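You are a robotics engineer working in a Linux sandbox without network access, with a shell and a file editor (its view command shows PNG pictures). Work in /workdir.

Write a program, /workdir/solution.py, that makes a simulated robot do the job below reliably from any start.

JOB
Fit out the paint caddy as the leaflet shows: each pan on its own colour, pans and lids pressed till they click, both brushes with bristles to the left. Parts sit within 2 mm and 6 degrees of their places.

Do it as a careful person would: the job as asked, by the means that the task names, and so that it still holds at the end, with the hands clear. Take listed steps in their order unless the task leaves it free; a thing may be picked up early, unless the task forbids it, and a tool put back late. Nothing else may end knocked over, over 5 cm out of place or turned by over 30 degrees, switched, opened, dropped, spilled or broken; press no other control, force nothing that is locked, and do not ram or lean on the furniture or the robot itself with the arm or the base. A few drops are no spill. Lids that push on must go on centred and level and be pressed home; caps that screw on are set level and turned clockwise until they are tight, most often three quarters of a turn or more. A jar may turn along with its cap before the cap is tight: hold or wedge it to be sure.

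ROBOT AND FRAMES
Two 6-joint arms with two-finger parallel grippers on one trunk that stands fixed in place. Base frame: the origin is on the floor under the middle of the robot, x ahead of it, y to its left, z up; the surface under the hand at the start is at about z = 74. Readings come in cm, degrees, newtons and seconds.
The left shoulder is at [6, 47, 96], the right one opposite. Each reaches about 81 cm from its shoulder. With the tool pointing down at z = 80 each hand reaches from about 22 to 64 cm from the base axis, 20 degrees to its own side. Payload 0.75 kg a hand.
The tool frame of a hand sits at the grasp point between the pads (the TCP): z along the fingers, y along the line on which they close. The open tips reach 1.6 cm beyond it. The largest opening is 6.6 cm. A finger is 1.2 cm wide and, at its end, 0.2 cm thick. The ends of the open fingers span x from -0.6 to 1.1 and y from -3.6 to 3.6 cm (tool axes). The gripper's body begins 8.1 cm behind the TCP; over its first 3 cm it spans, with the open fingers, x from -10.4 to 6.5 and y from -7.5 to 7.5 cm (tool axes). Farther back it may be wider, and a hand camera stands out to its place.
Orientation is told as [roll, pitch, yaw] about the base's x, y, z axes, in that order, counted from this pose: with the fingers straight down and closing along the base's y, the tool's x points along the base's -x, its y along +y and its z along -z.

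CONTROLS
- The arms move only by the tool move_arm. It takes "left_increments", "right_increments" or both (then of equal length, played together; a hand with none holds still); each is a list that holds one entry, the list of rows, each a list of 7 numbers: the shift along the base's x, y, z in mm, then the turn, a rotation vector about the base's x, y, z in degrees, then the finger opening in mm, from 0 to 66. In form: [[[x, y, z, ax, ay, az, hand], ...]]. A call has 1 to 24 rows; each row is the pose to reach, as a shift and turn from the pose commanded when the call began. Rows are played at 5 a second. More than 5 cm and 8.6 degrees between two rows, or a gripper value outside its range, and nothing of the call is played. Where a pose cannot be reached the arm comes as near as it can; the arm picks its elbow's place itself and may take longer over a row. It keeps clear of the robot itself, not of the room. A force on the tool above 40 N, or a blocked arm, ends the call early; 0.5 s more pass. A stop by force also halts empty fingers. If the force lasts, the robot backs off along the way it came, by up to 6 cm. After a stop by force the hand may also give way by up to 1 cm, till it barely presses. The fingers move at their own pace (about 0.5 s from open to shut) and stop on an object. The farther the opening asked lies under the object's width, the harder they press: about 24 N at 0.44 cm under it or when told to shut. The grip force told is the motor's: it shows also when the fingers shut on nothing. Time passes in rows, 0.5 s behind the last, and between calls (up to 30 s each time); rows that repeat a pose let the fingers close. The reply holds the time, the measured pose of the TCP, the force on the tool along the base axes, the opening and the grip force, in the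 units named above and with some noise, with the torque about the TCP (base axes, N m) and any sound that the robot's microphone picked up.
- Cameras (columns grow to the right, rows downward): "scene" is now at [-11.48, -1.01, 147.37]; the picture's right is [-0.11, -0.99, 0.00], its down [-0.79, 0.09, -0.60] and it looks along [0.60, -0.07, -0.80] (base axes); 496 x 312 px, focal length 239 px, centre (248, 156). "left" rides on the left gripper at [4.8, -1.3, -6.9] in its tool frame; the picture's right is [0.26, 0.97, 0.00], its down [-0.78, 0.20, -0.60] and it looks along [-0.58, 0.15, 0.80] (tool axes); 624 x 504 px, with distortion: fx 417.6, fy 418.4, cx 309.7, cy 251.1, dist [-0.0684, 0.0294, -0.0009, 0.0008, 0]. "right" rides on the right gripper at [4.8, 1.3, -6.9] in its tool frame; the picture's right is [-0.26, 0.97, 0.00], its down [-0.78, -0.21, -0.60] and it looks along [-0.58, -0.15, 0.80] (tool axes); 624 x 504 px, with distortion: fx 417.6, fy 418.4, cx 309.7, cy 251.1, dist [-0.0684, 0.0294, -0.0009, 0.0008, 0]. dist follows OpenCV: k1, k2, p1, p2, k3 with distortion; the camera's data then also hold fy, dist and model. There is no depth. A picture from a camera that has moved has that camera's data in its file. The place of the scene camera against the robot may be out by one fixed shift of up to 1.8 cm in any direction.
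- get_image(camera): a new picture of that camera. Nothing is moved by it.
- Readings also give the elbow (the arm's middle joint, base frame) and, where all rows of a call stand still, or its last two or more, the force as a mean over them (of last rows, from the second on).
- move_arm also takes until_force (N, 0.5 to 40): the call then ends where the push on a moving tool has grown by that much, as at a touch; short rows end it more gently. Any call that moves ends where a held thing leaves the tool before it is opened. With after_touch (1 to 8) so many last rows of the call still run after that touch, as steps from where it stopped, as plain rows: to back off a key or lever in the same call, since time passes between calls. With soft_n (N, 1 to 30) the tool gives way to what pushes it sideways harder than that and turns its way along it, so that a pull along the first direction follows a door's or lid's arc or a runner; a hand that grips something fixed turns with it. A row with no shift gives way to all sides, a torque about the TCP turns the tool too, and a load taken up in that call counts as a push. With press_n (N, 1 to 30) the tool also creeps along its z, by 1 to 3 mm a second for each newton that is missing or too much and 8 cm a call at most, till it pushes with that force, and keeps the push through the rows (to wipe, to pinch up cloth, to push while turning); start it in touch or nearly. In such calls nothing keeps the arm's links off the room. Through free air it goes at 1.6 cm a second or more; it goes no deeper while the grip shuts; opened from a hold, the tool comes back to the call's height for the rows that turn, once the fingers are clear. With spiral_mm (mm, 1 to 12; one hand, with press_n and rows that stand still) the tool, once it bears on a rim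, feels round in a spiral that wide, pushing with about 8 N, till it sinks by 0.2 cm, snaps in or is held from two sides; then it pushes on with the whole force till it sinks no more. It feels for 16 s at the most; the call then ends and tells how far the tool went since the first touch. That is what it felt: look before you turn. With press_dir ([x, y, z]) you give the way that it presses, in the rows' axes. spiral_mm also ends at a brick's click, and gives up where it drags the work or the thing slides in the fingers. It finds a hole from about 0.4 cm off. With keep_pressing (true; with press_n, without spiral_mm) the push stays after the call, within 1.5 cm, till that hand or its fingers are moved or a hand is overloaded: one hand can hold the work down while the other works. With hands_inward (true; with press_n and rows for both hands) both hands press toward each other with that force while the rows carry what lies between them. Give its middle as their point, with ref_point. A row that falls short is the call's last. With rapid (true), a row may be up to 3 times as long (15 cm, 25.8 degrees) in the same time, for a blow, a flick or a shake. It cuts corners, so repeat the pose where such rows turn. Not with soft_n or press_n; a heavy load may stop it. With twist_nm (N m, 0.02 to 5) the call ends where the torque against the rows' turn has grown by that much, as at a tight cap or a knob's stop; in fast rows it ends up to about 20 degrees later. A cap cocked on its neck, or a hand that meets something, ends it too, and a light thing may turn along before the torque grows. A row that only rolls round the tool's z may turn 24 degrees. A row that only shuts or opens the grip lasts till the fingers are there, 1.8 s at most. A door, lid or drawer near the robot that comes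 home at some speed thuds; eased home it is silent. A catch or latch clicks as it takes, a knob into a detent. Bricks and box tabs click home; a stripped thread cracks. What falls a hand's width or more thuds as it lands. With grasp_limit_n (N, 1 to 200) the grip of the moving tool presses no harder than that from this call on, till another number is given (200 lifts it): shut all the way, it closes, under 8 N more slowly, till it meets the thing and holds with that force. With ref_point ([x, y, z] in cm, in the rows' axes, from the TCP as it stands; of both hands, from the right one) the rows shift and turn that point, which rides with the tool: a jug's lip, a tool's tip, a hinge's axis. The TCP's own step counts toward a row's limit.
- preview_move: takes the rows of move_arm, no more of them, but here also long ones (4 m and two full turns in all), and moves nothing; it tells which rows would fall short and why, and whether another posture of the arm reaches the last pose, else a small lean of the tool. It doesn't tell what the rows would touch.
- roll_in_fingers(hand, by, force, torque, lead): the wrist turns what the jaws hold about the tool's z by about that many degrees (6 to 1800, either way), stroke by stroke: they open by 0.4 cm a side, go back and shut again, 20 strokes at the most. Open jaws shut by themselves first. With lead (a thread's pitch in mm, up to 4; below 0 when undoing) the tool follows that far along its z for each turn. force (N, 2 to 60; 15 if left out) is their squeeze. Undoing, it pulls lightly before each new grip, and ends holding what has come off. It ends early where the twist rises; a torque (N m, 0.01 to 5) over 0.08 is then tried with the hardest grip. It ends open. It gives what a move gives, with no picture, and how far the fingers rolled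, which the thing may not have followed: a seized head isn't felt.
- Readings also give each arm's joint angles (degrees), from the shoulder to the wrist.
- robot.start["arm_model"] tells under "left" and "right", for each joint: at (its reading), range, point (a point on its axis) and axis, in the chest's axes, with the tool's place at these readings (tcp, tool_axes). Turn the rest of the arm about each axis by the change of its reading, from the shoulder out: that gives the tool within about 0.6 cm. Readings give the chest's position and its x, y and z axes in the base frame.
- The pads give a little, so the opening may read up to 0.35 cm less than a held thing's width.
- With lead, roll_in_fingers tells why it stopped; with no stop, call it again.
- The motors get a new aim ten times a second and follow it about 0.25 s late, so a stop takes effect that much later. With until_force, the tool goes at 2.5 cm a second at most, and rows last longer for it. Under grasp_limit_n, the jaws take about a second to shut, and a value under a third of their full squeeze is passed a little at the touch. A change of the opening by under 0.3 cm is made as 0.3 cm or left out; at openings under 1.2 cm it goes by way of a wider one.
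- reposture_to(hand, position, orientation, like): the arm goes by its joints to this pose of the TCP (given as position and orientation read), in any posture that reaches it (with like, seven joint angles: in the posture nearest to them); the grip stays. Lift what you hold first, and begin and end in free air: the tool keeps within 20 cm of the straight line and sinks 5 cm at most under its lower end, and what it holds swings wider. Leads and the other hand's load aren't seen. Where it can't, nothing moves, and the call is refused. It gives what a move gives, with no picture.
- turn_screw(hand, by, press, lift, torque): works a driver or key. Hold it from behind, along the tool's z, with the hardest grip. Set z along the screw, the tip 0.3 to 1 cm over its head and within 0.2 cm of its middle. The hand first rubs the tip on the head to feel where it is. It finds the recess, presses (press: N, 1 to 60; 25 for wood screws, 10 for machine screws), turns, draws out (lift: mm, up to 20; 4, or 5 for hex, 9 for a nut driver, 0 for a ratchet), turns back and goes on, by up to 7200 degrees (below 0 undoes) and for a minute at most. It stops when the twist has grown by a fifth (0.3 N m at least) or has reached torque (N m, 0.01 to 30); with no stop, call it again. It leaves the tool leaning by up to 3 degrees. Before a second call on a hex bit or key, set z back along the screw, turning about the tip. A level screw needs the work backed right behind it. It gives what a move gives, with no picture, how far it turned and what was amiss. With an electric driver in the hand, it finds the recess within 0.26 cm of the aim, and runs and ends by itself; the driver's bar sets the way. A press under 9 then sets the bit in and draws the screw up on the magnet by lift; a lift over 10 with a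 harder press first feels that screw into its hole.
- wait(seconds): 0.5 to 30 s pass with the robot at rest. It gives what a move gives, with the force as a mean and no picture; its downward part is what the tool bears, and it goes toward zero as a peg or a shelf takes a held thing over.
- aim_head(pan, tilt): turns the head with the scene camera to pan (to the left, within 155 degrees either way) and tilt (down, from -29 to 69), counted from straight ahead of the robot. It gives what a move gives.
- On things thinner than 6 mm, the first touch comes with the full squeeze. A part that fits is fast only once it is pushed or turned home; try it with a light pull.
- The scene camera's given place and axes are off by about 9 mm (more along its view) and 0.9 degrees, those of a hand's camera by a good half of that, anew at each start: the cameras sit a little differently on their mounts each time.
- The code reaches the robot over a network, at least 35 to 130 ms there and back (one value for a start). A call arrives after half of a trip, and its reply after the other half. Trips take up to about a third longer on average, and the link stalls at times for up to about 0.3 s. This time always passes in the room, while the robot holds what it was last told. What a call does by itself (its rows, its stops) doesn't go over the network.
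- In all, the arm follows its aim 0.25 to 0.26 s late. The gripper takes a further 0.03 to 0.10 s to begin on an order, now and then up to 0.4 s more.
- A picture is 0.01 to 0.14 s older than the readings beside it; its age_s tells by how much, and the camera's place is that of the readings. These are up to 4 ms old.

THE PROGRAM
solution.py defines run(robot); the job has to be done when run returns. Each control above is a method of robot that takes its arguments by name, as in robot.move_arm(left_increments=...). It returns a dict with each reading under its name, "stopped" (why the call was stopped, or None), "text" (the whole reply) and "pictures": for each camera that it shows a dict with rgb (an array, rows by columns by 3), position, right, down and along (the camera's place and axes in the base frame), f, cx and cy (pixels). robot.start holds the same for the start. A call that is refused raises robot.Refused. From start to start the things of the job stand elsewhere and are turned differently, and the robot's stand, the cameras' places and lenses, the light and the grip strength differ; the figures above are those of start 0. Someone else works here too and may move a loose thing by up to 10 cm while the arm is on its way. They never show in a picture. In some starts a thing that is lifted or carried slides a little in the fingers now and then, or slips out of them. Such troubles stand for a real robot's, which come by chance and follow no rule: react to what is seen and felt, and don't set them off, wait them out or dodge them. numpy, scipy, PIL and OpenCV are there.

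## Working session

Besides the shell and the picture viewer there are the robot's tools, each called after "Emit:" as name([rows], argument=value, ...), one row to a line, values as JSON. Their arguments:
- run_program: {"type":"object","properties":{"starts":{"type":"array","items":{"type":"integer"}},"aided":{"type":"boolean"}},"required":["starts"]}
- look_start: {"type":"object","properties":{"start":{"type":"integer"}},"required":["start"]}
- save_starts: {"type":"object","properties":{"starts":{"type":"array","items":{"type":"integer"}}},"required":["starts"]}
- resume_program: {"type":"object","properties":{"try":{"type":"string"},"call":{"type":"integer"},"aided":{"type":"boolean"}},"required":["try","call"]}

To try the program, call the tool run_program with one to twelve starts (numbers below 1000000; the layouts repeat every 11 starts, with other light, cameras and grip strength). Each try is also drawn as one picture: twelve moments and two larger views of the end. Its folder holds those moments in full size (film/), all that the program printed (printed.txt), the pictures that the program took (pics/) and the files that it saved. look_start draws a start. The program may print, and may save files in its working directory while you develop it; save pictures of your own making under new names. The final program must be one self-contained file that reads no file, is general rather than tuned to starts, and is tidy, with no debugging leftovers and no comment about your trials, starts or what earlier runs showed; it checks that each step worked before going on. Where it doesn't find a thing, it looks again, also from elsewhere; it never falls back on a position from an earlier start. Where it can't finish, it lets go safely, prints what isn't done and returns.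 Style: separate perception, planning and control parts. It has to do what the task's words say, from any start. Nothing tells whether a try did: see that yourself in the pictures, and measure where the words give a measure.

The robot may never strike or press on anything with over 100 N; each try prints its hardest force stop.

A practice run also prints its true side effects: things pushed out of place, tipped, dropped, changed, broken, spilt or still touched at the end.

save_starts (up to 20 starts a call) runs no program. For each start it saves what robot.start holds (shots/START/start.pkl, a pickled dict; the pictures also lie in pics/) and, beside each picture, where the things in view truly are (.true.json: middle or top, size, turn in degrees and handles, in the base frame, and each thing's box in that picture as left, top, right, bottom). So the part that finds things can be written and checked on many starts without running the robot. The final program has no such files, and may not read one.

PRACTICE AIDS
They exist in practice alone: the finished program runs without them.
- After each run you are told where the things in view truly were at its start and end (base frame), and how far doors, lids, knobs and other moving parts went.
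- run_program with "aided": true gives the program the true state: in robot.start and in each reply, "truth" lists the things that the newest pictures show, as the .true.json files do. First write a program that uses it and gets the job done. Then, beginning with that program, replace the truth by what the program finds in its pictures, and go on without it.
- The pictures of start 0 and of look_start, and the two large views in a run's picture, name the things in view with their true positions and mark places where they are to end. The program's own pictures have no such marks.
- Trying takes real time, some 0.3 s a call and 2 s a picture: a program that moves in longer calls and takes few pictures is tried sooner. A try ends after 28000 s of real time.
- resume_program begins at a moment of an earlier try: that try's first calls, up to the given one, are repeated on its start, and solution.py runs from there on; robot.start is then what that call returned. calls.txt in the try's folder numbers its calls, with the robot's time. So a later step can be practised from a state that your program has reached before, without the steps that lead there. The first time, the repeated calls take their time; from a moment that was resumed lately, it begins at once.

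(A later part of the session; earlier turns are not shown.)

```bash
cd /workdir && cat src/d_caddy.py
```

```text
# ======================================================================================
# Perception: the caddy, and calibrating the arms by it
# ======================================================================================

def search_caddy(view, cell=0.5):
    """Likely poses of the caddy anywhere on the table, the best first."""
    xs, ys = np.arange(0, 100, cell), np.arange(-70, 70, cell)
    pixels = view.project(np.stack(np.broadcast_arrays(xs[:, None], ys[None], CADDY_Z), -1))
    seen, clear = np.log(view.sample(view.rgb, pixels) + DARK_LEVEL), view.shows(pixels)
    points, wanted = caddy_patches()
    kinds, which = np.unique(wanted, axis=0, return_inverse=True)
    gains = [(likeness(seen, kind) * clear).astype(np.float32) for kind in kinds]
    pad, found = int(21 / cell), []
    for yaw in range(0, 360, 4):
        cells = (carry(flat_pose(0, 0, 0, yaw), points)[:, :2] / cell).round().astype(int) + pad
        score = sum(gains[k][i:i + len(xs) - 2 * pad, j:j + len(ys) - 2 * pad] for (i, j), k in zip(cells, which.ravel()))
        i, j = np.unravel_index(score.argmax(), score.shape)
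        found.append((score[i, j], flat_pose(xs[i + pad], ys[j + pad], CADDY_Z, yaw)))
    poses = []
    for _, caddy in sorted(found, key=lambda item: -item[0]):
        if all(abs(wrapped(yaw_of(caddy) - yaw_of(other))) > 30 for other in poses):
            poses.append(caddy)
    return poses[:2]


def find_leaflet(view):
    """The pose of the leaflet's foot, with x pointing behind it, if the view shows its white sheet."""
    red, _, blue = np.moveaxis(np.log(view.smooth + DARK_LEVEL) - tone("table"), -1, 0)
    white = cv2.morphologyEx(((blue - red > 0.04) & (blue > 0.05)).astype(np.uint8), cv2.MORPH_CLOSE, np.ones((3, 3)))
    count, labels, boxes, _ = cv2.connectedComponentsWithStats(white)
    if count < 2:
        return None
    pixels = np.argwhere(labels == 1 + boxes[1:, 4].argmax())[:, ::-1]
    left, right = view.on_level([pixels[(pixels @ way).argmax()] for way in ((-1, 1), (1, 1))], TABLE_Z)
    if abs(np.linalg.norm(left - right) - LEAFLET[0]) > 8:
        return None
    return flat_pose(*(left + right) / 2, np.degrees(np.arctan2(right[0] - left[0], left[1] - right[1])))


def sight_caddy(view, guess, filled=()):
    """Fits the caddy to a picture from a camera whose pose is known only roughly."""
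    start, _ = match_patches(view, caddy_patches(filled), guess, 80, (-8, -4, 0, 4, 8), (0.92, 1, 1.08))
    fit = fit_edges(view, lambda eye: caddy_edges(eye, filled), start, [2, 2, 2, 5, 5, 5], (12, 9, 7, 5, 4, 3, 2))
    return fit if fit.share > 0.62 and fit.share * fit.count > 150 else None


def track_caddy(view, caddy, filled):
    """Fits the caddy, with parts in these places, where it has moved but little."""
    starts = [caddy] + [shifted(caddy, step * way) for step in (0.3, 0.7) for way in heading(np.arange(6) * 60.0 + 100 * step)]
    return best_fit(view, lambda eye: caddy_edges(eye, filled), starts, [0.3, 0.3, 0.06, 0.2, 0.2, 0.7],
                    (12, 8, 5, 4, 3, 2), levelled(caddy), enough=0.75)


def levelled(caddy):
    return flat_pose(*caddy[:2, 3], CADDY_Z, yaw_of(caddy))


def calibrate(arms, sights, caddy):
    """Sets each arm's joint offsets and camera mount so that all (arm, view, fit) sights agree. Gives the caddy's pose."""
    prepared = []
    for arm, view, fit in sights:
        lever = np.eye(6)
        lever[:3, 3:] = np.cross(np.eye(3), fit.pose[:3, 3] - view.eye).T * np.pi / 180
        spread = 4 * fit.covariance + lever @ np.diag([0.03] * 3 + [0.06] * 3) ** 2 @ lever.T
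        prepared.append((arms.index(arm), view.read_angles, inverse(view.pose) @ fit.pose,
                         np.linalg.inv(np.linalg.cholesky(spread))))
    prior = np.array(([2.5] * 6 + [0.7] * 3 + [0.7] * 3 + [0.2, 0.2, 0.2]) * len(arms) + [5, 5, 10])

    def parts(values):
        own = values[:-3].reshape(len(arms), 15)
        mounts = [arm.read_mount @ nudge(v[6:12]) for arm, v in zip(arms, own)]
        places = [flat_pose(*(caddy[:2, 3] + v[:2]), CADDY_Z, yaw_of(caddy) + v[2]) for v in own[:, 12:] + values[-3:]]
        return own[:, :6], mounts, places

    def misses(values):
        offsets, mounts, places = parts(values)
        rows = [weight @ gap(places[k], arms[k].chain.forward(angles + offsets[k]) @ mounts[k] @ seen)
                for k, angles, seen, weight in prepared]
        return np.r_[np.ravel(rows), values / prior]

    solution = least_squares(misses, np.zeros(len(prior)), x_scale=prior, max_nfev=15)
    solution = least_squares(misses, solution.x, x_scale=prior, loss="cauchy", f_scale=2.5, max_nfev=15)
    offsets, mounts, places = parts(solution.x)
    for arm, offset, mount in zip(arms, offsets, mounts):
        arm.offsets, arm.mount = offset, mount
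    doubts = np.sqrt(np.diag(np.linalg.inv(solution.jac.T @ solution.jac)))[:-3].reshape(len(arms), 15)
    return places[0], doubts[:, 6:9].max(1)
```

```bash
cd /workdir && cat src/e_parts.py
```

```text
# ======================================================================================
# Perception: the loose parts
# ======================================================================================

CELL = 0.125
PLAN_Z = TABLE_Z + PAN_HEIGHT
ON_TABLE = [1.0, 1.0, 0.04, 0.02, 0.02, 20]
SIGHT_RANGE = 60.0
LEAST_SHARE = {"cup": 0.5, "dish": 0.52, "white": 0.6, "brush": 0.55}


@dataclass(eq=False)
class Part:
    """A loose part: a pan's colour or another kind, its pose, how well it fitted and from how far it was seen."""
    kind: str
    pose: np.ndarray
    share: float = 1.0
    distance: float = 0.0

    @property
    def place(self):
        return self.pose[:3, 3]

    def overlaps(self, other):
        return np.linalg.norm((self.place - other.place)[:2]) < sum(1.9 if p.kind in ROUND else 1.0 for p in (self, other))


class Plan:
    """A part of a picture, redrawn as if seen from straight above, with the strength of its edges in 18 directions."""
    PAD = 28

    def __init__(self, view, low, high):
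        self.view, self.low = view, np.asarray(low, float) - self.PAD * CELL
        count = ((np.asarray(high) - low) / CELL).astype(int) + 2 * self.PAD + 1
        points = self.points(np.stack(np.meshgrid(*map(np.arange, count), indexing="ij"), -1))
        pixels = view.project(points)
        nearest = np.linalg.norm(points - view.eye, axis=2).min()
        blurred = cv2.GaussianBlur(view.rgb, (0, 0), max(0.6, 0.45 * CELL * view.focal[0] / nearest))
        self.tones = np.log(view.sample(blurred, pixels) + DARK_LEVEL)
        self.clear = cv2.erode(view.shows(pixels).astype(np.uint8), np.ones((3, 3))) > 0
        dx, dy = (cv2.Sobel(self.tones, -1, *order) / 4 for order in ((0, 1), (1, 0)))
        xx, xy, yy = ((a * b).sum(2) for a, b in ((dx, dx), (dx, dy), (dy, dy)))
        sizes = [np.sqrt(np.abs(c * c * xx + 2 * c * s * xy + s * s * yy))
                 for c, s, _ in heading(np.arange(18) * 10.0).astype(np.float32)]
        rises = [np.maximum(sizes[k] - 1.5 * sizes[k - 9], 0) * self.clear for k in range(18)]
        self.edges = [rise / (rise + 0.04) for rise in rises]

    def points(self, cells):
        cells = np.asarray(cells, float)
        return np.concatenate([self.low + CELL * cells, np.full(cells.shape[:-1] + (1,), PLAN_Z)], -1)

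    def at_height(self, cells, z):
        eye = self.view.eye
        return eye + (self.points(cells) - eye) * (eye[2] - z) / (eye[2] - PLAN_Z)

    def match(self, outline, z):
        """For each cell, how well the edges of a level outline at height z show with its middle there."""
        scale = (self.view.eye[2] - PLAN_Z) / (self.view.eye[2] - z)
        cells = np.clip((outline.points[:, :2] * scale / CELL).round().astype(int), -self.PAD, self.PAD) + self.PAD
        ways = (np.degrees(np.arctan2(outline.across[:, 1], outline.across[:, 0])) / 10).round().astype(int) % 18
        rows, columns = np.array(self.clear.shape) - 2 * self.PAD
        score = np.zeros((rows, columns), np.float32)
        for (i, j), way in zip(cells, ways):
            score += self.edges[way][i:i + rows, j:j + columns]
        return np.pad(score / len(cells), self.PAD)


def peaks_of(score, least, apart):
    size = 2 * int(apart / CELL) + 1
    cells = np.argwhere((score >= cv2.dilate(score, np.ones((size, size)))) & (score > least))
    return cells[np.argsort(-score[tuple(cells.T)])]


def tone_at(view, points):
    """The middling tone at those of the points that show, or None if few do."""
    pixels = view.project(points)
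    pixels = pixels[view.shows(pixels)]
    if len(pixels) < 0.5 * len(points):
        return None
    return np.median(np.log(view.sample(view.smooth, pixels) + DARK_LEVEL), axis=0)


def colour_miss(seen, name):
    """How far a tone lies from what a colour looks like in shade, in light or with a sheen on it."""
    colour = np.array(PALETTE[name], float)
    shaded = colour * SHADOW ** np.linspace(0, 1.5, 7)[:, None]
    shiny = (colour ** 2.2 + np.linspace(0, 0.48, 7)[:, None] ** 2.2 * np.array(PALETTE["white"]) ** 2.2) ** (1 / 2.2)
    miss = seen - np.log(np.r_[shaded, shiny] + DARK_LEVEL)
    return np.min(np.linalg.norm(chroma(miss), axis=1) + 0.5 * np.maximum(np.abs(miss.mean(1)) - 0.08, 0))


def paint_colour(view, pan):
    """The colour of the paint in a pan at this pose, if it shows plainly."""
    seen = tone_at(view, carry(pan, grid((0, 0), PAINT * 0.7, PAN_HEIGHT, (4, 6))))
    if seen is None:
        return None
    miss, colour = min((colour_miss(seen, colour), colour) for colour in COLOURS)
    return colour if miss < 0.28 else None


def table_share(view, points):
    """The share of the points, among those that show, that look like the table top in light or shade."""
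    pixels = view.project(points)
    pixels = pixels[view.shows(pixels)]
    if len(pixels) < 5:
        return 0.0
    red, green, blue = np.log(view.sample(view.smooth, pixels) + DARK_LEVEL).T - tone("table")[:, None]
    warmth = red - blue
    return np.mean((warmth > -0.04) & (warmth < 0.1 - 0.5 * np.minimum(green, -0.1))
                   & (np.abs(green - 0.6 * red - 0.4 * blue) < 0.06))


def pan_guesses(plan):
    top = rectangle_edges((0, 0), (PAN + PAINT) / 2, 0, "rim", None, 0.3, 0.25)
    scores = np.array([plan.match(top.moved(flat_pose(0, 0, 0, yaw)), PLAN_Z) for yaw in range(0, 180, 10)])
    for i, j in peaks_of(scores.max(0), 0.52, 0.7):
        guess = flat_pose(*plan.points((i, j))[:2], TABLE_Z, 10 * scores[:, i, j].argmax())
        colour = paint_colour(plan.view, guess)
        if colour and (colour != "white" or scores[:, i, j].max() > 0.68):
            yield colour, guess


def round_guesses(plan):
    for kind, (radius, height, bore) in ROUND.items():
        rim = joined([circle_edges((0, 0), r, 0, kind, None, 36) for r in (radius, bore) if r])
        for cell in peaks_of(plan.match(rim, TABLE_Z + height), 0.48, 0.6):
            guess = flat_pose(*plan.at_height(cell, TABLE_Z + height)[:2], TABLE_Z, 0)
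            seen = tone_at(plan.view, carry(guess, grid((0, 0), (1.1, 1.1), height, (5, 5))))
            if seen is not None and (likeness(seen, tone("lid")) > 0.1 if kind == "lid" else np.linalg.norm(chroma(seen)) < 0.25):
                yield kind, guess


def redness(tones):
    red, green, blue = np.moveaxis(tones, -1, 0)
    return red - green - np.maximum(green - blue, 0)


def brush_guesses(plan):
    _, labels, boxes, _ = cv2.connectedComponentsWithStats(((redness(plan.tones) > 0.4) & plan.clear).astype(np.uint8))
    for label in np.flatnonzero(boxes[1:, 4] * CELL ** 2 > 3) + 1:
        points = plan.at_height(np.argwhere(labels == label), RACK_Z)
        middle = points.mean(0)
        axis, side, _ = np.linalg.svd(points - middle, full_matrices=False)[2]
        if not 4 < np.ptp(points @ axis) < 12 or np.std(points @ side) > 0.55:
            continue
        for way in (axis, -axis):
            place = middle + way * (((points - middle) @ way).max() - FERRULE[0])
            guess = flat_pose(*place, np.degrees(np.arctan2(way[1], way[0])))
            steel, hair = (tone_at(plan.view, carry(guess, grid((x, 0), (0.4, 0.15), 0.1, (5, 3)))) for x in (4.4, 6.2))
            if steel is not None and hair is not None and hair[0] - hair[2] > max(0.35, steel[0] - steel[2] + 0.25):
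                yield "brush", guess


def fit_part(view, kind, guess):
    """The part at about this pose, if its edges show there and the table shows round it."""
    place = guess[:3, 3]
    ring = place + np.concatenate([heading(np.arange(24) * 15.0) * r for r in ((8, 9) if kind == "brush" else (3.3, 4.0))])
    if table_share(view, ring + UP) < 0.5:
        return None
    distance = np.linalg.norm(view.eye - place)
    reach = int(np.clip((240 if kind == "brush" else 85) / distance, 3, 14))
    onward = unit((place - view.eye) * (1, 1, 0))
    fit = best_fit(view, part_shape(kind), [shifted(guess, onward * d) for d in (0, 0.2, -0.2, 0.4)], ON_TABLE,
                   (reach, (reach + 2) // 2, 3, 2))
    return Part(kind, fit.pose, fit.share, distance) if fit.share > LEAST_SHARE.get(kind, 0.7) else None


def fit_brush(view, kind, guess):
    """The brush at about this pose on its rack or, if only the table shows beside it and it fits better so, on the table."""
    racked = fit_part(view, kind, guess)
    sides = [tone_at(view, carry(guess, grid((-1, y), (3, 0.25), 0, (12, 3)))) for y in (-1.5, 1.5)]
    if any(side is not None and side[0] - side[2] > 0.42 for side in sides):
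        return racked
    sight = carry(guess, (FERRULE[0], 0, 0)) - view.eye
    lying = fit_part(view, kind, shifted(guess, sight * RACK_RISE / -sight[2]))
    return lying if lying and (not racked or lying.share > racked.share + 0.05) else racked


def find_parts(view, caddy, around=None, within=SIGHT_RANGE):
    """The parts that the view shows standing on the table or lying on the rack, near the point given or anywhere."""
    points = table_points(*WORK_AREA, 1.5)
    near = np.linalg.norm((points - (view.eye if around is None else around))[:, :2], axis=1) < within
    points = points[near & in_sight(view, points)]
    if not len(points):
        return []
    plan = Plan(view, points[:, :2].min(0) - 1, points[:, :2].max(0) + 1)
    found = [(fit_brush if kind == "brush" else fit_part)(view, kind, guess)
             for kind, guess in (*pan_guesses(plan), *round_guesses(plan), *brush_guesses(plan))
             if off_caddy(caddy, guess[:3, 3]) > 0 and in_sight(view, guess[None, :3, 3])[0]]
    parts = []
    for part in sorted(filter(None, found), key=lambda part: -part.share):
        if not any(part.overlaps(other) for other in parts):
            parts.append(part)
    return parts


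def fit_held(view, kind, held, buried):
    """The pose, in the tool's frame, of the part that the fingers hold about there."""
    own = view.unmasked().seen_from(inverse(view.tool) @ view.pose)
    middle = body_of(kind).mean(0)
    starts = [held] + [shifted(held, (x, 0, z)) for x, z in ((0.2, 0), (-0.2, 0), (0, 0.25), (0, -0.25), (0.45, 0), (-0.45, 0))]
    starts += [held @ pose(middle, turn([0, angle, 0])) @ pose(-middle) for angle in (10, -10, 20, -20, 35, -35, 50, -50)]
    return best_fit(own, part_shape(kind, None, buried, True), starts, [0.4, 0.3, 0.3, 1, 8, 1], (12, 8, 5, 3, 2), held, 0.85)


def fit_placed(view, caddy, place):
    """The pose, from its place on, of the part that sits about there."""
    own = view.seen_from(inverse(caddy @ place.pose) @ view.pose)
    if place.kind == "brush":
        starts, prior = [pose((x, 0, 0)) for x in (0, 0.4, -0.4, 0.8, -0.8, 1.3, -1.3)], [1.0, 0.1, 0.01, 0.01, 0.05, 1]
    else:
        starts = [np.eye(4)] + [pose((*way[:2], z)) for z in (0, 0.4) for way in 0.3 * heading(np.arange(4) * 90.0)]
        prior = [0.4, 0.4, 0.3, 3, 3, 3]
    return best_fit(own, part_shape(place.kind, None, place.buried), starts, prior, (10, 7, 5, 3, 2), np.eye(4), 0.8)


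def off_caddy(caddy, points):
    """How far the points lie outside the board's outline."""
    return np.linalg.norm(np.maximum(np.abs(carry(inverse(caddy), points)[..., :2]) - BOARD, 0), axis=-1)


def in_sight(view, points):
    """Which points lie in the picture, near and steeply enough to tell what stands there."""
    sight = view.eye - points
    distance = np.linalg.norm(sight, axis=1)
    return (distance < SIGHT_RANGE) & (sight[:, 2] > 0.55 * distance) & view.shows(view.project(points))
```

```bash
cd /workdir && cat src/f_arm.py src/g_views.py
```

```text
# ======================================================================================
# Control: the arms
# ======================================================================================

JOINTS = [0, 1, 3, 4, 5, 6]
BASE, SHOULDER, ELBOW, SWIVEL, PITCH, ROLL = range(6)
PLAY = np.array([0.1, 0.73, 0.35, 0.07, 0.12, 0.1])     # how far friction lets each joint trail its command
STIFFNESS = np.array([2.4, 2.4, 2.4, 1.1, 1.1, 1.1])    # N m for a degree
UNBORNE = (4.0, (-0.7, 0, -13.0), 0.47)                 # the hand's weight that sags, where it acts; the upper arm's sag
MARGINS = np.array([5, 1, 5, 8, 5, 8])                  # kept to the joints' ends
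WRIST_TO_TOOL = 20.0
ROWS_PER_CALL = 24
WIDE_OPEN = 6.6


class Trouble(Exception):
    """A step could not be done."""


def downward(pushes):
    return np.outer(pushes, (0, 0, -1, 0, 0, 0))


class Chain:
    """An arm's six joints: from their angles to the tool's pose and back."""

    def __init__(self, start, side):
        model = start["arm_model"][side]
        chest = pose(start["chest position"], np.array(start["chest axes"]).T)
        self.zero = np.array(model["at"])[JOINTS]
        self.limits = np.array(model["range"])[JOINTS]
        self.points = carry(chest, np.array(model["point"])[JOINTS])
        self.axes = unit(np.array(model["axis"])[JOINTS] @ chest[:3, :3].T)
        self.tool = chest @ pose(model["tcp"], np.array(model["tool_axes"]).T)
        self.tool[:3, :3] = Rotation.from_matrix(self.tool[:3, :3]).as_matrix()
        self.shoulder = self.points[1]

    def links(self, angles):
        turns = turn(self.axes * (angles - self.zero)[:, None])
        links = [np.eye(4)]
        for rotation, point in zip(turns, self.points):
            links.append(links[-1] @ pose(point - rotation @ point, rotation))
        return np.array(links)

    def forward(self, angles):
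        return self.links(angles)[-1] @ self.tool

    def motion(self, angles, point=(0, 0, 0)):
        """The tool's pose, and the shift of a point of it and its turn for a degree of each joint."""
        links = self.links(angles)
        tool = links[-1] @ self.tool
        axes = np.einsum("nij,nj->ni", links[:-1, :3, :3], self.axes)
        points = np.einsum("nij,nj->ni", links[:-1, :3, :3], self.points) + links[:-1, :3, 3]
        return tool, np.c_[np.cross(axes, carry(tool, point) - points) * np.pi / 180, axes].T

    def flex(self, angles, force, torque=(0, 0, 0), point=(0, 0, 0)):
        """How far the commands must lie beyond the joints for a point of the tool to push like this."""
        jacobian = self.motion(angles, point)[1]
        return (jacobian[:3].T @ force * 1.8 / np.pi + jacobian[3:].T @ torque) / STIFFNESS

    def sag(self, angles):
        weight, point, upper_arm = UNBORNE
        sag = self.flex(angles, -weight * UP, point=point)
        sag[SHOULDER] += upper_arm * np.sin(np.radians(angles[SHOULDER]))
        return sag

    def solve(self, goal, seed):
        """The angles nearest to the seed that give this pose, or None."""
        angles = np.array(seed, float)
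        for _ in range(50):
            tool, jacobian = self.motion(angles)
            miss = gap(tool, goal)
            if np.abs(miss).max() < 1e-4:
                return angles
            step = np.linalg.solve(jacobian.T @ jacobian + 1e-5 * np.eye(6), jacobian.T @ miss)
            angles += step * min(1.0, 25 / np.abs(step).max())
        return None

    def posture(self, goal):
        """The angles, elbow up and clear of the joints' ends, for a pose with the fingers pointing downward."""
        wrist = goal[:3, 3] - WRIST_TO_TOOL * goal[:3, 2] - self.shoulder
        if not 18 < np.linalg.norm(wrist) < 59.9:
            return None
        bearing = np.degrees(np.arctan2(wrist[1], wrist[0]))
        way = np.sign(self.axes[0, 2])
        roll = wrapped(bearing - yaw_of(goal[:3, :3] @ TOOL_DOWN))
        angles = self.solve(goal, [way * bearing, 30, 80, 0, 70, way * roll])
        if angles is None:
            return None
        angles = wrapped(angles)
        inside = (angles > self.limits[:, 0] + MARGINS) & (angles < self.limits[:, 1] - MARGINS)
        return angles if inside.all() and angles[ELBOW] > 22 and angles[PITCH] > 8 else None


class Arm:
    """Moves one arm and takes its camera's pictures. Poses are true ones, as far as the arm is calibrated."""

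    def __init__(self, robot, side):
        self.robot, self.side = robot, side
        self.chain = Chain(robot.start, side)
        self.take_reading(robot.start)
        self.command = self.read_angles - self.chain.sag(self.read_angles)
        self.offsets = np.zeros(6)      # true angles less those read
        self.way = np.zeros(6)          # the way each joint last went
        self.opening = WIDE_OPEN
        self.sounds = ""
        picture = robot.start["pictures"][side]
        self.white = table_colour(picture["rgb"])
        self.read_mount = inverse(self.chain.forward(self.read_angles)) @ camera_pose(picture)
        self.mount = self.read_mount
        self.finger_margin = 22

    def take_reading(self, reply):
        self.reply = reply
        rotation = Rotation.from_euler("xyz", reply[self.side + "_orientation"], degrees=True).as_matrix() @ TOOL_DOWN
        rough = np.array(reply[self.side + "_joint angles"])[JOINTS]
        exact = self.chain.solve(pose(reply[self.side + "_position"], rotation), rough)
        self.read_angles = rough if exact is None else exact
        self.width = reply[self.side + "_grip_width"]

    @property
    def angles(self):
        return self.read_angles + self.offsets

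    @property
    def pose(self):
        return self.chain.forward(self.angles)

    def reaches(self, goal):
        return self.chain.posture(goal) is not None

    def look(self):
        picture = self.robot.get_image(camera=self.side)["pictures"][self.side]
        view = View(picture, self.white)
        angles = self.chain.solve(view.pose @ inverse(self.read_mount), self.read_angles)
        view.read_angles = self.read_angles if angles is None else angles
        view.tool = self.chain.forward(view.read_angles + self.offsets)
        view.pose = view.tool @ self.mount
        for hull in finger_hulls(self.width):
            view.blank(carry(view.tool, hull), self.finger_margin)
        return view

    def play(self, commands):
        """Sends these joint commands as the rows of one call."""
        origin = self.chain.forward(self.command)
        steps = [gap(origin, self.chain.forward(command)) for command in commands]
        rows = [[float(v) for v in (*step[:3] * 10, *step[3:], self.opening * 10)] for step in steps]
        try:
            self.take_reading(self.robot.move_arm(**{self.side + "_increments": [rows]}))
        except self.robot.Refused as refusal:
            raise Trouble(f"a move of the {self.side} arm was refused: {refusal}")
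        self.command = commands[-1]
        self.sounds += self.reply["text"]
        if self.reply["stopped"] or "out of reach" in self.reply["text"]:
            self.command = self.read_angles - self.chain.sag(self.read_angles)
        if self.reply["stopped"]:
            raise Trouble(f"the {self.side} arm was {self.reply['stopped']}")

    def follow(self, path, opening=None, loads=None, point=(0, 0, 0)):
        """Goes through these joint angles; the loads are the force and torque that a point of the tool is to put on its work.

        Each command leads its joint by the play that friction takes up, and by what the joint gives under the load.
        """
        self.opening = self.opening if opening is None else opening
        commands, anchor = [], self.angles
        for angles, load in zip(path, np.zeros((len(path), 6)) if loads is None else loads):
            turned = np.abs(angles - anchor) > 0.2 * PLAY
            self.way = np.where(turned, np.sign(angles - anchor), self.way)
            anchor = np.where(turned, angles, anchor)
            give = self.chain.flex(angles, load[:3], load[3:], point)
            if load[2]:
                self.way = np.where((np.abs(give) > 2 * PLAY) | (np.arange(6) == SHOULDER), np.sign(give), self.way)
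            commands.append(angles - self.offsets - self.chain.sag(angles) + self.way * PLAY + give)
        commands = self.in_steps(commands)
        for part in np.array_split(commands, int(np.ceil(len(commands) / ROWS_PER_CALL))):
            self.play(part)

    def in_steps(self, commands):
        """The commands, with more put between those that lie farther apart than a row may."""
        out = [self.command]
        for command in commands:
            step = gap(self.chain.forward(out[-1]), self.chain.forward(command))
            size = max(np.linalg.norm(step[:3]) / 4.8, np.linalg.norm(step[3:]) / 8.3)
            out += list(np.linspace(out[-1], command, 2 if size < 1 else int(1.3 * size) + 2)[1:])
        return np.array(out[1:])

    def path_to(self, goal, angles, stride):
        """Joint angles along a straight line to the goal, eased at both ends, with the tool turning as its joints allow."""
        start, last = self.chain.forward(angles), self.chain.posture(goal)
        if last is None:
            raise Trouble(f"the {self.side} arm cannot reach {goal[:3, 3].round(1)}")
        tools = [self.chain.forward(a) for a in np.linspace(angles, last, 7)]
        turning = max(np.linalg.norm(gap(a, b)[3:]) for a, b in zip(tools, tools[1:])) * 6
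        rows = max(np.linalg.norm(gap(start, goal)[:3]) / stride, turning / 7.5, np.abs(last - angles)[:3].max() / 7)
        steps = np.r_[0.5, np.ones(int(rows)), 0.5] if rows > 0.5 else np.ones(1)
        path = []
        for share in np.cumsum(steps) / steps.sum():
            plain = angles + (last - angles) * share
            tool = self.chain.forward(plain)
            line = start[:3, 3] + (goal[:3, 3] - start[:3, 3]) * share
            outward = np.linalg.norm((line - self.chain.shoulder)[:2]) > 24
            exact = self.chain.solve(pose(line if outward else np.r_[tool[:2, 3], line[2]], tool[:3, :3]), plain)
            path.append(plain if exact is None or np.abs(exact - plain).max() > 60 else exact)
        return path

    def path_through(self, goals, stride=4.2):
        path = [self.angles]
        for goal in goals:
            path += self.path_to(goal, path[-1], stride)
        return path[1:]

    def move(self, *goals, stride=4.2, opening=None):
        """Goes through free air along straight lines, so many cm in each row."""
        path = self.path_through(goals, stride)
        self.follow(path + path[-1:], opening)
        if np.linalg.norm(gap(self.pose, goals[-1]) / (1, 1, 1, 4, 4, 4)) > 3:
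            raise Trouble(f"the {self.side} arm did not get to {goals[-1][:3, 3].round(1)}")
        self.learn(path[-1])

    def learn(self, aim, share=0.6):
        """Rows count from the pose last commanded, which is not told: what a free move misses by shows where that lies."""
        self.command = self.command + share * (self.angles - aim)

    def settle(self, goal, within):
        """Corrects what a move has left."""
        for _ in range(3):
            if np.linalg.norm(gap(self.pose, goal)[:3]) > within:
                self.move(goal)

    def glide(self, goals, point, pushes=None):
        """Small steps that bring a point of the tool to where the goals have it, and the tool to their yaw.

        The elbow rests and the shoulder alone sets the height, so that a light push on the work lasts through them.
        """
        joints = [BASE, SHOULDER, PITCH, ROLL]
        tool, jacobian = self.chain.motion(self.angles, point)
        path = np.tile(self.angles, (len(goals), 1))
        for angles, goal in zip(path, goals):
            miss = np.r_[carry(goal, point) - carry(tool, point), gap(tool, goal)[5]]
            angles[joints] += np.linalg.solve(jacobian[[0, 1, 2, 5]][:, joints], miss)
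        self.way[[ELBOW, SWIVEL]] = 0
        self.follow(path, None, None if pushes is None else downward(pushes), point)
        if pushes is None:
            self.learn(path[-1], 0.5)

    def set_opening(self, opening):
        self.opening = opening
        self.play([self.command])


# ======================================================================================
# Planning: where to look from
# ======================================================================================

VIEW_Z = 84.0
OPEN_HAND = hand_points(WIDE_OPEN)
BETWEEN_TIPS = np.array([0.4, 0.0, 1.6])
WORK_AREA = np.array([(18.0, -62.0), (77.0, 64.0)])


def bearing_from(arm, point):
    return np.degrees(np.arctan2(*(np.asarray(point)[:2] - arm.chain.shoulder[:2])[::-1]))


def parking_pose(arm):
    return hand_pose(arm.chain.shoulder + (25, 0.1 * arm.chain.shoulder[1], 4), 0)


def view_pose(arm, target, distance, swing=0.0, lean=(0, 0)):
    """The tool's pose for seeing the target between the fingertips.

    Swing turns the tool from the way out from its shoulder; lean tips the fingers to the left and outward.
    """
    bearing = bearing_from(arm, target)
    tool = hand_pose((0, 0, 0), bearing + swing, turn([0, 0, bearing]) @ [lean[0], -lean[1], 0])
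    eye = arm.mount[:3, 3]
    return shifted(tool, target - carry(tool, eye + distance * unit(BETWEEN_TIPS - eye)))


def in_free_air(arm, world, tool):
    """Whether the hand keeps above the things, off the robot's platform and short of the leaflet."""
    return (tool[2, 3] >= VIEW_Z and 23 <= tool[0, 3] <= 62 and arm.reaches(tool)
            and world.off_fixtures(carry(tool, OPEN_HAND)).min() > 3)


def inspection_pose(arm, world, target, distance, rng):
    """A pose that shows the target from about this far, or from farther if it must; a new one each time."""
    for loosening in np.linspace(0, 1, 150):
        tool = view_pose(arm, target, distance + 25 * loosening ** 2, rng.uniform(-60, 60), (0, rng.uniform(-12, 8 + 25 * loosening)))
        if in_free_air(arm, world, tool):
            return tool
    return None


def calibration_poses(arm, world, count, rng):
    """Poses that show the caddy from postures as unlike each other as may be."""
    poses, features = [], []
    for _ in range(500):
        target = carry(world.caddy, (rng.uniform(-11, 3), rng.uniform(-1, 5), 0))
        tool = view_pose(arm, target, rng.uniform(17, 36), rng.uniform(-125, 125), (rng.uniform(-18, 18), rng.uniform(-12, 32)))
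        if len(poses) < 60 and tool[2, 3] < 100 and in_free_air(arm, world, tool):
            poses.append(tool)
            features.append(arm.chain.posture(tool) / [40, 30, 30, 14, 16, 45])
    features = np.array(features)
    chosen = [int(np.abs(features[:, ROLL]).argmin())]
    while len(chosen) < min(count, len(poses)):
        chosen.append(int(np.linalg.norm(features[:, None] - features[chosen], axis=2).min(1).argmax()))
    return [poses[k] for k in sorted(chosen, key=lambda k: features[k, ROLL])]


def well_seen(view, points):
    """Which points of the table a view shows, with room round them, from near and steeply enough."""
    sight = view.eye - points
    distance = np.linalg.norm(sight, axis=1)
    seen = (distance < 56) & (sight[:, 2] > 0.62 * distance)
    for offset in heading(np.arange(4) * 90.0) * 2.5:
        seen &= view.shows(view.project(points + offset))
    return seen


def survey_poses(arm, world, sample_view, points, rng):
    """A few poses whose pictures together show the points, as far as the arm can show them."""
    poses, cover = [], []
    for _ in range(700):
        target = points[rng.integers(len(points))]
        tool = view_pose(arm, target, rng.uniform(38, 48), rng.normal(0, 50), (0, rng.uniform(-20, 15)))
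        if len(poses) < 200 and in_free_air(arm, world, tool):
            poses.append(tool)
            cover.append(well_seen(sample_view.seen_from(tool @ arm.mount), points))
    chosen, unseen = [], np.ones(len(points), bool)
    while poses:
        gains = (np.array(cover) & unseen).sum(1)
        if gains.max() < max(1, 0.006 * len(points)):
            break
        chosen.append(poses[gains.argmax()])
        unseen &= ~cover[gains.argmax()]
    return shortest_tour(arm, chosen)


def shortest_tour(arm, poses):
    left, tour, angles = [(arm.chain.posture(tool), tool) for tool in poses], [], arm.angles
    while left:
        angles, tool = left.pop(int(np.argmin([np.abs((other - angles) * [2, 2, 1, 1, 1, 1]).max() for other, _ in left])))
        tour.append(tool)
    return tour


def table_points(low, high, spacing=3.0):
    xs, ys = np.meshgrid(np.arange(low[0], high[0] + 0.1, spacing), np.arange(low[1], high[1] + 0.1, spacing))
    return np.c_[xs.ravel(), ys.ravel(), np.full(xs.size, TABLE_Z + 1)]
```

```bash
cd /workdir && cat src/h_plan.py
```

```text
# ======================================================================================
# Planning: grips, free spots and the caddy's way
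# ======================================================================================

TIP = np.array([0.3, 0.0, 1.6])         # the middle between the fingertips
TIP_HEIGHT = {"cup": 1.3, "lid": 0.3}   # above a part's underside; 0.7 for the rest
HOVER = 8.0
LEANS = (0, 8, 15, 21, 26, 30, 34, 38, 41, 44)
HOME = (33.7, 2.2, -90.0)               # where the left arm reaches all slots, and the right one the wells and clips
CADDY_FRICTION = 9.0                    # N
FRICTION_RADIUS = 12.0
PLATFORM = np.array([(-30.0, -70.0, 60.0), (17.0, 70.0, 84.0)])


def box_distance(points, frame, box):
    local = carry(inverse(frame), points)
    return np.linalg.norm(np.maximum(np.maximum(box[0] - local, local - box[1]), 0), axis=-1)


def part_distance(points, part):
    if part.kind == "brush":
        return box_distance(points, part.pose, np.array([(-7.5, -2.6, -2.0), (7.5, 2.6, 0.6)]))
    if part.kind not in ROUND:
        return box_distance(points, part.pose, body_of(part.kind))
    radius, height, _ = ROUND[part.kind]
    local = points - part.place
    return np.hypot(np.maximum(np.hypot(local[..., 0], local[..., 1]) - radius, 0), np.maximum(local[..., 2] - height, 0))


class World:
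    """What the pictures have shown: the caddy, the leaflet, the loose parts and the places that are filled."""

    def __init__(self):
        self.caddy = self.leaflet = None
        self.parts, self.filled = [], []

    def note(self, found):
        for part in found:
            old = [other for other in self.parts if other.overlaps(part)]
            if not any(other.distance < 0.7 * part.distance and np.linalg.norm(other.place - part.place) < 1 for other in old):
                self.parts = [other for other in self.parts if other not in old] + [part]

    def forget(self, part):
        self.parts = [other for other in self.parts if other is not part]

    def off_fixtures(self, points):
        """How far the points lie from the robot's platform and from the leaflet."""
        distance = box_distance(points, np.eye(4), PLATFORM)
        if self.leaflet is not None:
            width, height, lean = LEAFLET
            sheet = np.array([(0, -width / 2, 0), (height, width / 2, height)])
            distance = np.minimum(distance, box_distance(points, self.leaflet @ pose(rotation=turn([0, lean, 0])), sheet) - 1)
        return distance

    def off_things(self, points, but=()):
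        """How far the points lie from all that stands on the table, the caddy left out."""
        middle = points.mean(0)
        span = np.linalg.norm(points - middle, axis=1).max() + 15
        near = [part for part in self.parts if part not in but and np.linalg.norm(part.place - middle) < span]
        return np.min([self.off_fixtures(points)] + [part_distance(points, part) for part in near], axis=0)

    def clearance(self, points, but=()):
        board = np.array([(*-BOARD, -BOARD_THICK), (*BOARD, 0)])
        boxes = [board, np.array([(-9.2, -8.7, 0), (-1.8, -3.6, CLIP_TOP)])] + [place.box for place in self.filled]
        return min(self.off_things(points, but).min(), *(box_distance(points, self.caddy, box).min() for box in boxes))

    def skyline(self):
        return max([TABLE_Z + ROUND["cup"][1]] + [CADDY_Z + place.box[1, 2] for place in self.filled])


@dataclass
class Grip:
    """A way to take a part: the tool's pose, the part's pose in the tool's frame and its width between the fingers."""
    arm: Arm
    tool: np.ndarray
    held: np.ndarray
    width: float
    cost: float = 0.0
    skew: float = 0.0
    margin: float = 1.6

    @property
    def opening(self):
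        return min(self.width + self.margin, WIDE_OPEN)

    def backed(self, distance):
        return self.tool @ pose((0, 0, -distance))


def leaning(frame, tip, pitch, roll=0.0):
    """The tool with its tips at this point of a frame, facing along its x and leaning forward and to the left."""
    return frame @ pose(tip, turn([roll, 0, 0]) @ turn([0, -pitch, 0]) @ TOOL_DOWN) @ pose(-TIP)


def stretch(arm, tool):
    """How far the wrist lies from the shoulder."""
    return np.linalg.norm(tool[:3, 3] - WRIST_TO_TOOL * tool[:3, 2] - arm.chain.shoulder)


def strain(arm, tool):
    """A cost for a pose that stretches the arm, twists its wrist or turns the hand far from how it is."""
    yaw = yaw_of(tool[:3, :3] @ TOOL_DOWN)
    return (max(stretch(arm, tool) - 55, 0) ** 2 / 8 + (wrapped(yaw - bearing_from(arm, tool[:3, 3])) / 100) ** 4
            + abs(wrapped(yaw - yaw_of(arm.pose[:3, :3] @ TOOL_DOWN))) / 400)


def standing_grips(arm, part, final):
    """Grips on a part that stands on the table. A final one suits putting it in; the rest only moving it."""
    if part.kind in ROUND:
        ways = [(bearing_from(arm, part.place) + swing, 0, 2 * ROUND[part.kind][0]) for swing in range(-150, 151, 15)]
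    else:
        ways = [(yaw_of(part.pose) + 90 * quarter + skew, skew, 2 * PAN[1 - quarter % 2])
                for quarter in range(0, 4, 1 + final) for skew in ((0,) if final else (0, -8, 8, -15, 15, -21, 21))]
    for yaw, skew, width in ways:
        frame = flat_pose(*part.place[:2], TABLE_Z, yaw)
        for pitch in (0,) if final else (*LEANS, -10, -20):
            sine = np.sin(np.radians(pitch))
            tool = leaning(frame, (0.3 * sine, 0, max(TIP_HEIGHT.get(part.kind, 0.7), 0.25 + 0.55 * abs(sine))), pitch)
            turned = flat_pose(0, 0, 0, 0 if part.kind in ROUND or width > 3 else 90)
            yield Grip(arm, tool, inverse(tool) @ frame @ turned, width, (pitch / 20) ** 2 + abs(skew) / 8, abs(skew))


def brush_grips(arm, part):
    frame, depth = flat_pose(*part.place, yaw_of(part.pose)), min(0.45, part.place[2] - TABLE_Z - 0.28)
    for pitch in LEANS[1:-3]:
        for roll in LEANS:
            for side in (1, -1):
                tool = leaning(frame, (-0.2, 0, 0), pitch, side * roll) @ pose((0, 0, depth))
                held = inverse(tool) @ frame @ pose(rotation=turn([side * roll, 0, 0]))
                yield Grip(arm, tool, held, 1.1, (pitch / 20) ** 2 + (roll / 22) ** 2, margin=1.6 - roll / 80)


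def best_grip(arms, part, world, final):
    """The easiest grip for which an arm has reach and room, or None."""
    if part.kind == "brush":
        grips = [grip for arm in arms for grip in brush_grips(arm, part)]
    else:
        grips = [grip for arm in arms for grip in standing_grips(arm, part, final)]
    but = [other for other in world.parts if other is part or other.kind == part.kind == "brush"]
    rated = [(grip.cost + strain(grip.arm, grip.tool), k) for k, grip in enumerate(grips) if stretch(grip.arm, grip.tool) < 59.6]
    best = (np.inf, None)
    for cost, k in sorted(rated):
        if cost >= best[0]:
            break
        grip = grips[k]
        points = hand_points(grip.opening)
        if carry(grip.tool, points)[:, 2].min() < TABLE_Z + 0.05:
            continue
        room = min(world.clearance(carry(grip.backed(back), points), but) for back in (0, 1.5, 4, HOVER))
        room = min(room, carry(grip.tool, points[points[:, 2] < -3])[:, 2].min() - TABLE_Z - 0.5)
        cost += 3 * max(1.2 - room, 0) ** 2
        angles = grip.arm.chain.posture(grip.tool) if room > 0.2 else None
        if angles is not None and grip.arm.reaches(grip.backed(HOVER)):
            best = min(best, (cost + max(angles[SHOULDER] - 66, 0) ** 2 / 4, grip), key=lambda item: item[0])
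    return best[1]


def route(arm, world, goal, points):
    """Stops on the way to a goal that keep these points of the hand and its load over the things and off the fixtures."""
    ends = [arm.pose, goal]
    rises = [max(world.skyline() + 1.0 - carry(end, points)[:, 2].min(), 0) for end in ends]
    first, last = (shifted(end, rise * UP) for end, rise in zip(ends, rises))
    before, after = [first] * int(rises[0] > 0.3), [last] * int(rises[1] > 0.3) + [goal]
    needed = min(2.0, *(world.off_fixtures(carry(end, points)).min() - 0.2 for end in ends))
    path = arm.path_through(before + after)
    middle = arm.chain.forward(path[len(path) // 2])
    detours = [shifted(middle, shift) for shift in ((-7, 0, 2), (7, 0, 5), (-14, 0, 5), (12, 0, 10))]
    options = []
    for stops in [before + after] + [before + [detour] + after for detour in detours if arm.reaches(detour)]:
        room = min(world.off_fixtures(carry(arm.chain.forward(angles), points)).min() for angles in arm.path_through(stops))
        if room >= needed:
            return stops
        options.append((room, stops))
    return max(options, key=lambda option: option[0])[1]


def caddy_way(caddy):
    """Poses, a small step apart, that draw the caddy in to where it has room, turn it, and draw it home."""
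    start = np.r_[caddy[:2, 3], yaw_of(caddy)]
    end = np.r_[HOME[:2], start[2] + wrapped(HOME[2] - start[2])]
    spread = np.abs(heading(np.linspace(start[2], end[2], 30))[:, :2]) @ BOARD
    pivot = (max(HOME[0], PLATFORM[1, 0] + 2.0 + spread.max()), HOME[1])
    stops = [start, np.r_[pivot, start[2]], np.r_[pivot, end[2]], end]
    steps = [step for a, b in zip(stops, stops[1:])
             for step in np.linspace(a, b, int(np.linalg.norm((b - a) / (1, 1, 3.5))) + 2)[1:]]
    return [flat_pose(x, y, CADDY_Z, yaw) for x, y, yaw in steps]


def is_home(caddy, slack=1.0):
    return np.linalg.norm(caddy[:2, 3] - HOME[:2]) < 1.2 * slack and abs(wrapped(yaw_of(caddy) - HOME[2])) < 4 * slack


def off_way(way, points):
    return np.min([off_caddy(step, points) for step in way], axis=0)


def parts_in_way(world):
    """The loose parts that the caddy would sweep up, or that would lie hard against it at home."""
    way = caddy_way(world.caddy)
    return [part for part in world.parts if part.kind != "brush"
            and (off_way(way, part.place) < min(3.6, off_caddy(world.caddy, part.place) - 0.3) or off_caddy(way[-1], part.place) < 4.2)]


def free_spot(grip, part, final_arm, world, way):
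    """The tool's pose for setting a gripped part down where it has room and the final arm reaches it well, or None."""
    points = table_points((27, -57), (57, 59), 1.5)
    reach = np.linalg.norm((points - final_arm.chain.shoulder)[:, :2], axis=1)
    room = np.minimum(world.off_things(points, [part]), off_way(way, points) - 1)
    cost = np.linalg.norm(points - part.place, axis=1) / 15 + np.maximum(5.5 - room, 0) + np.maximum(reach - 52, 0) / 3
    hand = hand_points(grip.opening)
    for k in np.argsort(np.where((room > 3.8) & (reach > 31) & (reach < 58), cost, np.inf))[:60]:
        if not (room[k] > 3.8 and 31 < reach[k] < 58):
            break
        for swing in (0, -30, 30):
            yaw = bearing_from(grip.arm, points[k]) + swing - yaw_of(grip.tool[:3, :3] @ TOOL_DOWN)
            tool = flat_pose(*points[k, :2], 0, yaw) @ shifted(grip.tool, -part.place * (1, 1, 0))
            if (stretch(grip.arm, tool) < 59 and world.clearance(carry(tool, hand), [part]) > 1
                    and grip.arm.reaches(tool) and grip.arm.reaches(shifted(tool, 5 * UP))):
                return tool
    return None


def pinches():
    """Tool poses, in the caddy's frame, with the fingertips in two slots that have a third between them; and their cost."""
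    for colour in COLOURS[1:5] + COLOURS[7:11]:
        for yaw in (90, -90):
            for pitch in (0, 10, 20, 30):
                depth = RECESS - 0.5 * np.sin(np.radians(pitch))
                yield leaning(flat_pose(*SLOTS[colour], 0, yaw), (0, 0, -depth), pitch), pitch / 10 + np.linalg.norm(SLOTS[colour]) / 2


def drag_path(arm, world, pinch, way):
    """The arm's joint angles for as much of the way as it can follow with this pinch."""
    path, hand = [], hand_points(6.0)
    for step in way:
        angles = arm.chain.posture(step @ pinch) if stretch(arm, step @ pinch) < 59.2 else None
        if angles is None or (path and np.abs(angles - path[-1]).max() > 30) or world.off_things(carry(step @ pinch, hand)).min() < 0.5:
            break
        path.append(angles)
    return path


def best_drag(arms, world):
    """The arm and the pinch that take the caddy farthest along its way in one go."""
    way = [world.caddy] + caddy_way(world.caddy)
    rated = []
    for arm in arms:
        for pinch, cost in pinches():
            steps = next((k for k, step in enumerate(way) if stretch(arm, step @ pinch) > 59.2), len(way))
            rated.append((cost - steps, steps, arm, pinch))
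    best = (np.inf, None)
    for bound, most, arm, pinch in sorted(rated, key=lambda item: item[0]):
        if bound >= best[0]:
            break
        path = drag_path(arm, world, pinch, way)
        if len(path) > 2 and arm.reaches(world.caddy @ pinch @ pose((0, 0, -HOVER))):
            cost = bound + most - len(path) + max(abs(path[-1][ROLL]) - 120, 0) / 15
            best = min(best, (cost, (arm, pinch)), key=lambda item: item[0])
    return best[1]


def drag_loads(way, count):
    """The force and torque that friction on the table asks for at each step of the way."""
    steps = np.array([gap(a, b) for a, b in zip(way, way[1:count])])
    slides = unit(np.c_[steps[:, :2], np.radians(steps[:, 5]) * FRICTION_RADIUS]) * CADDY_FRICTION
    loads = np.zeros((count, 6))
    loads[1:, [0, 1, 5]] = slides * (1, 1, FRICTION_RADIUS / 100)
    return loads
```

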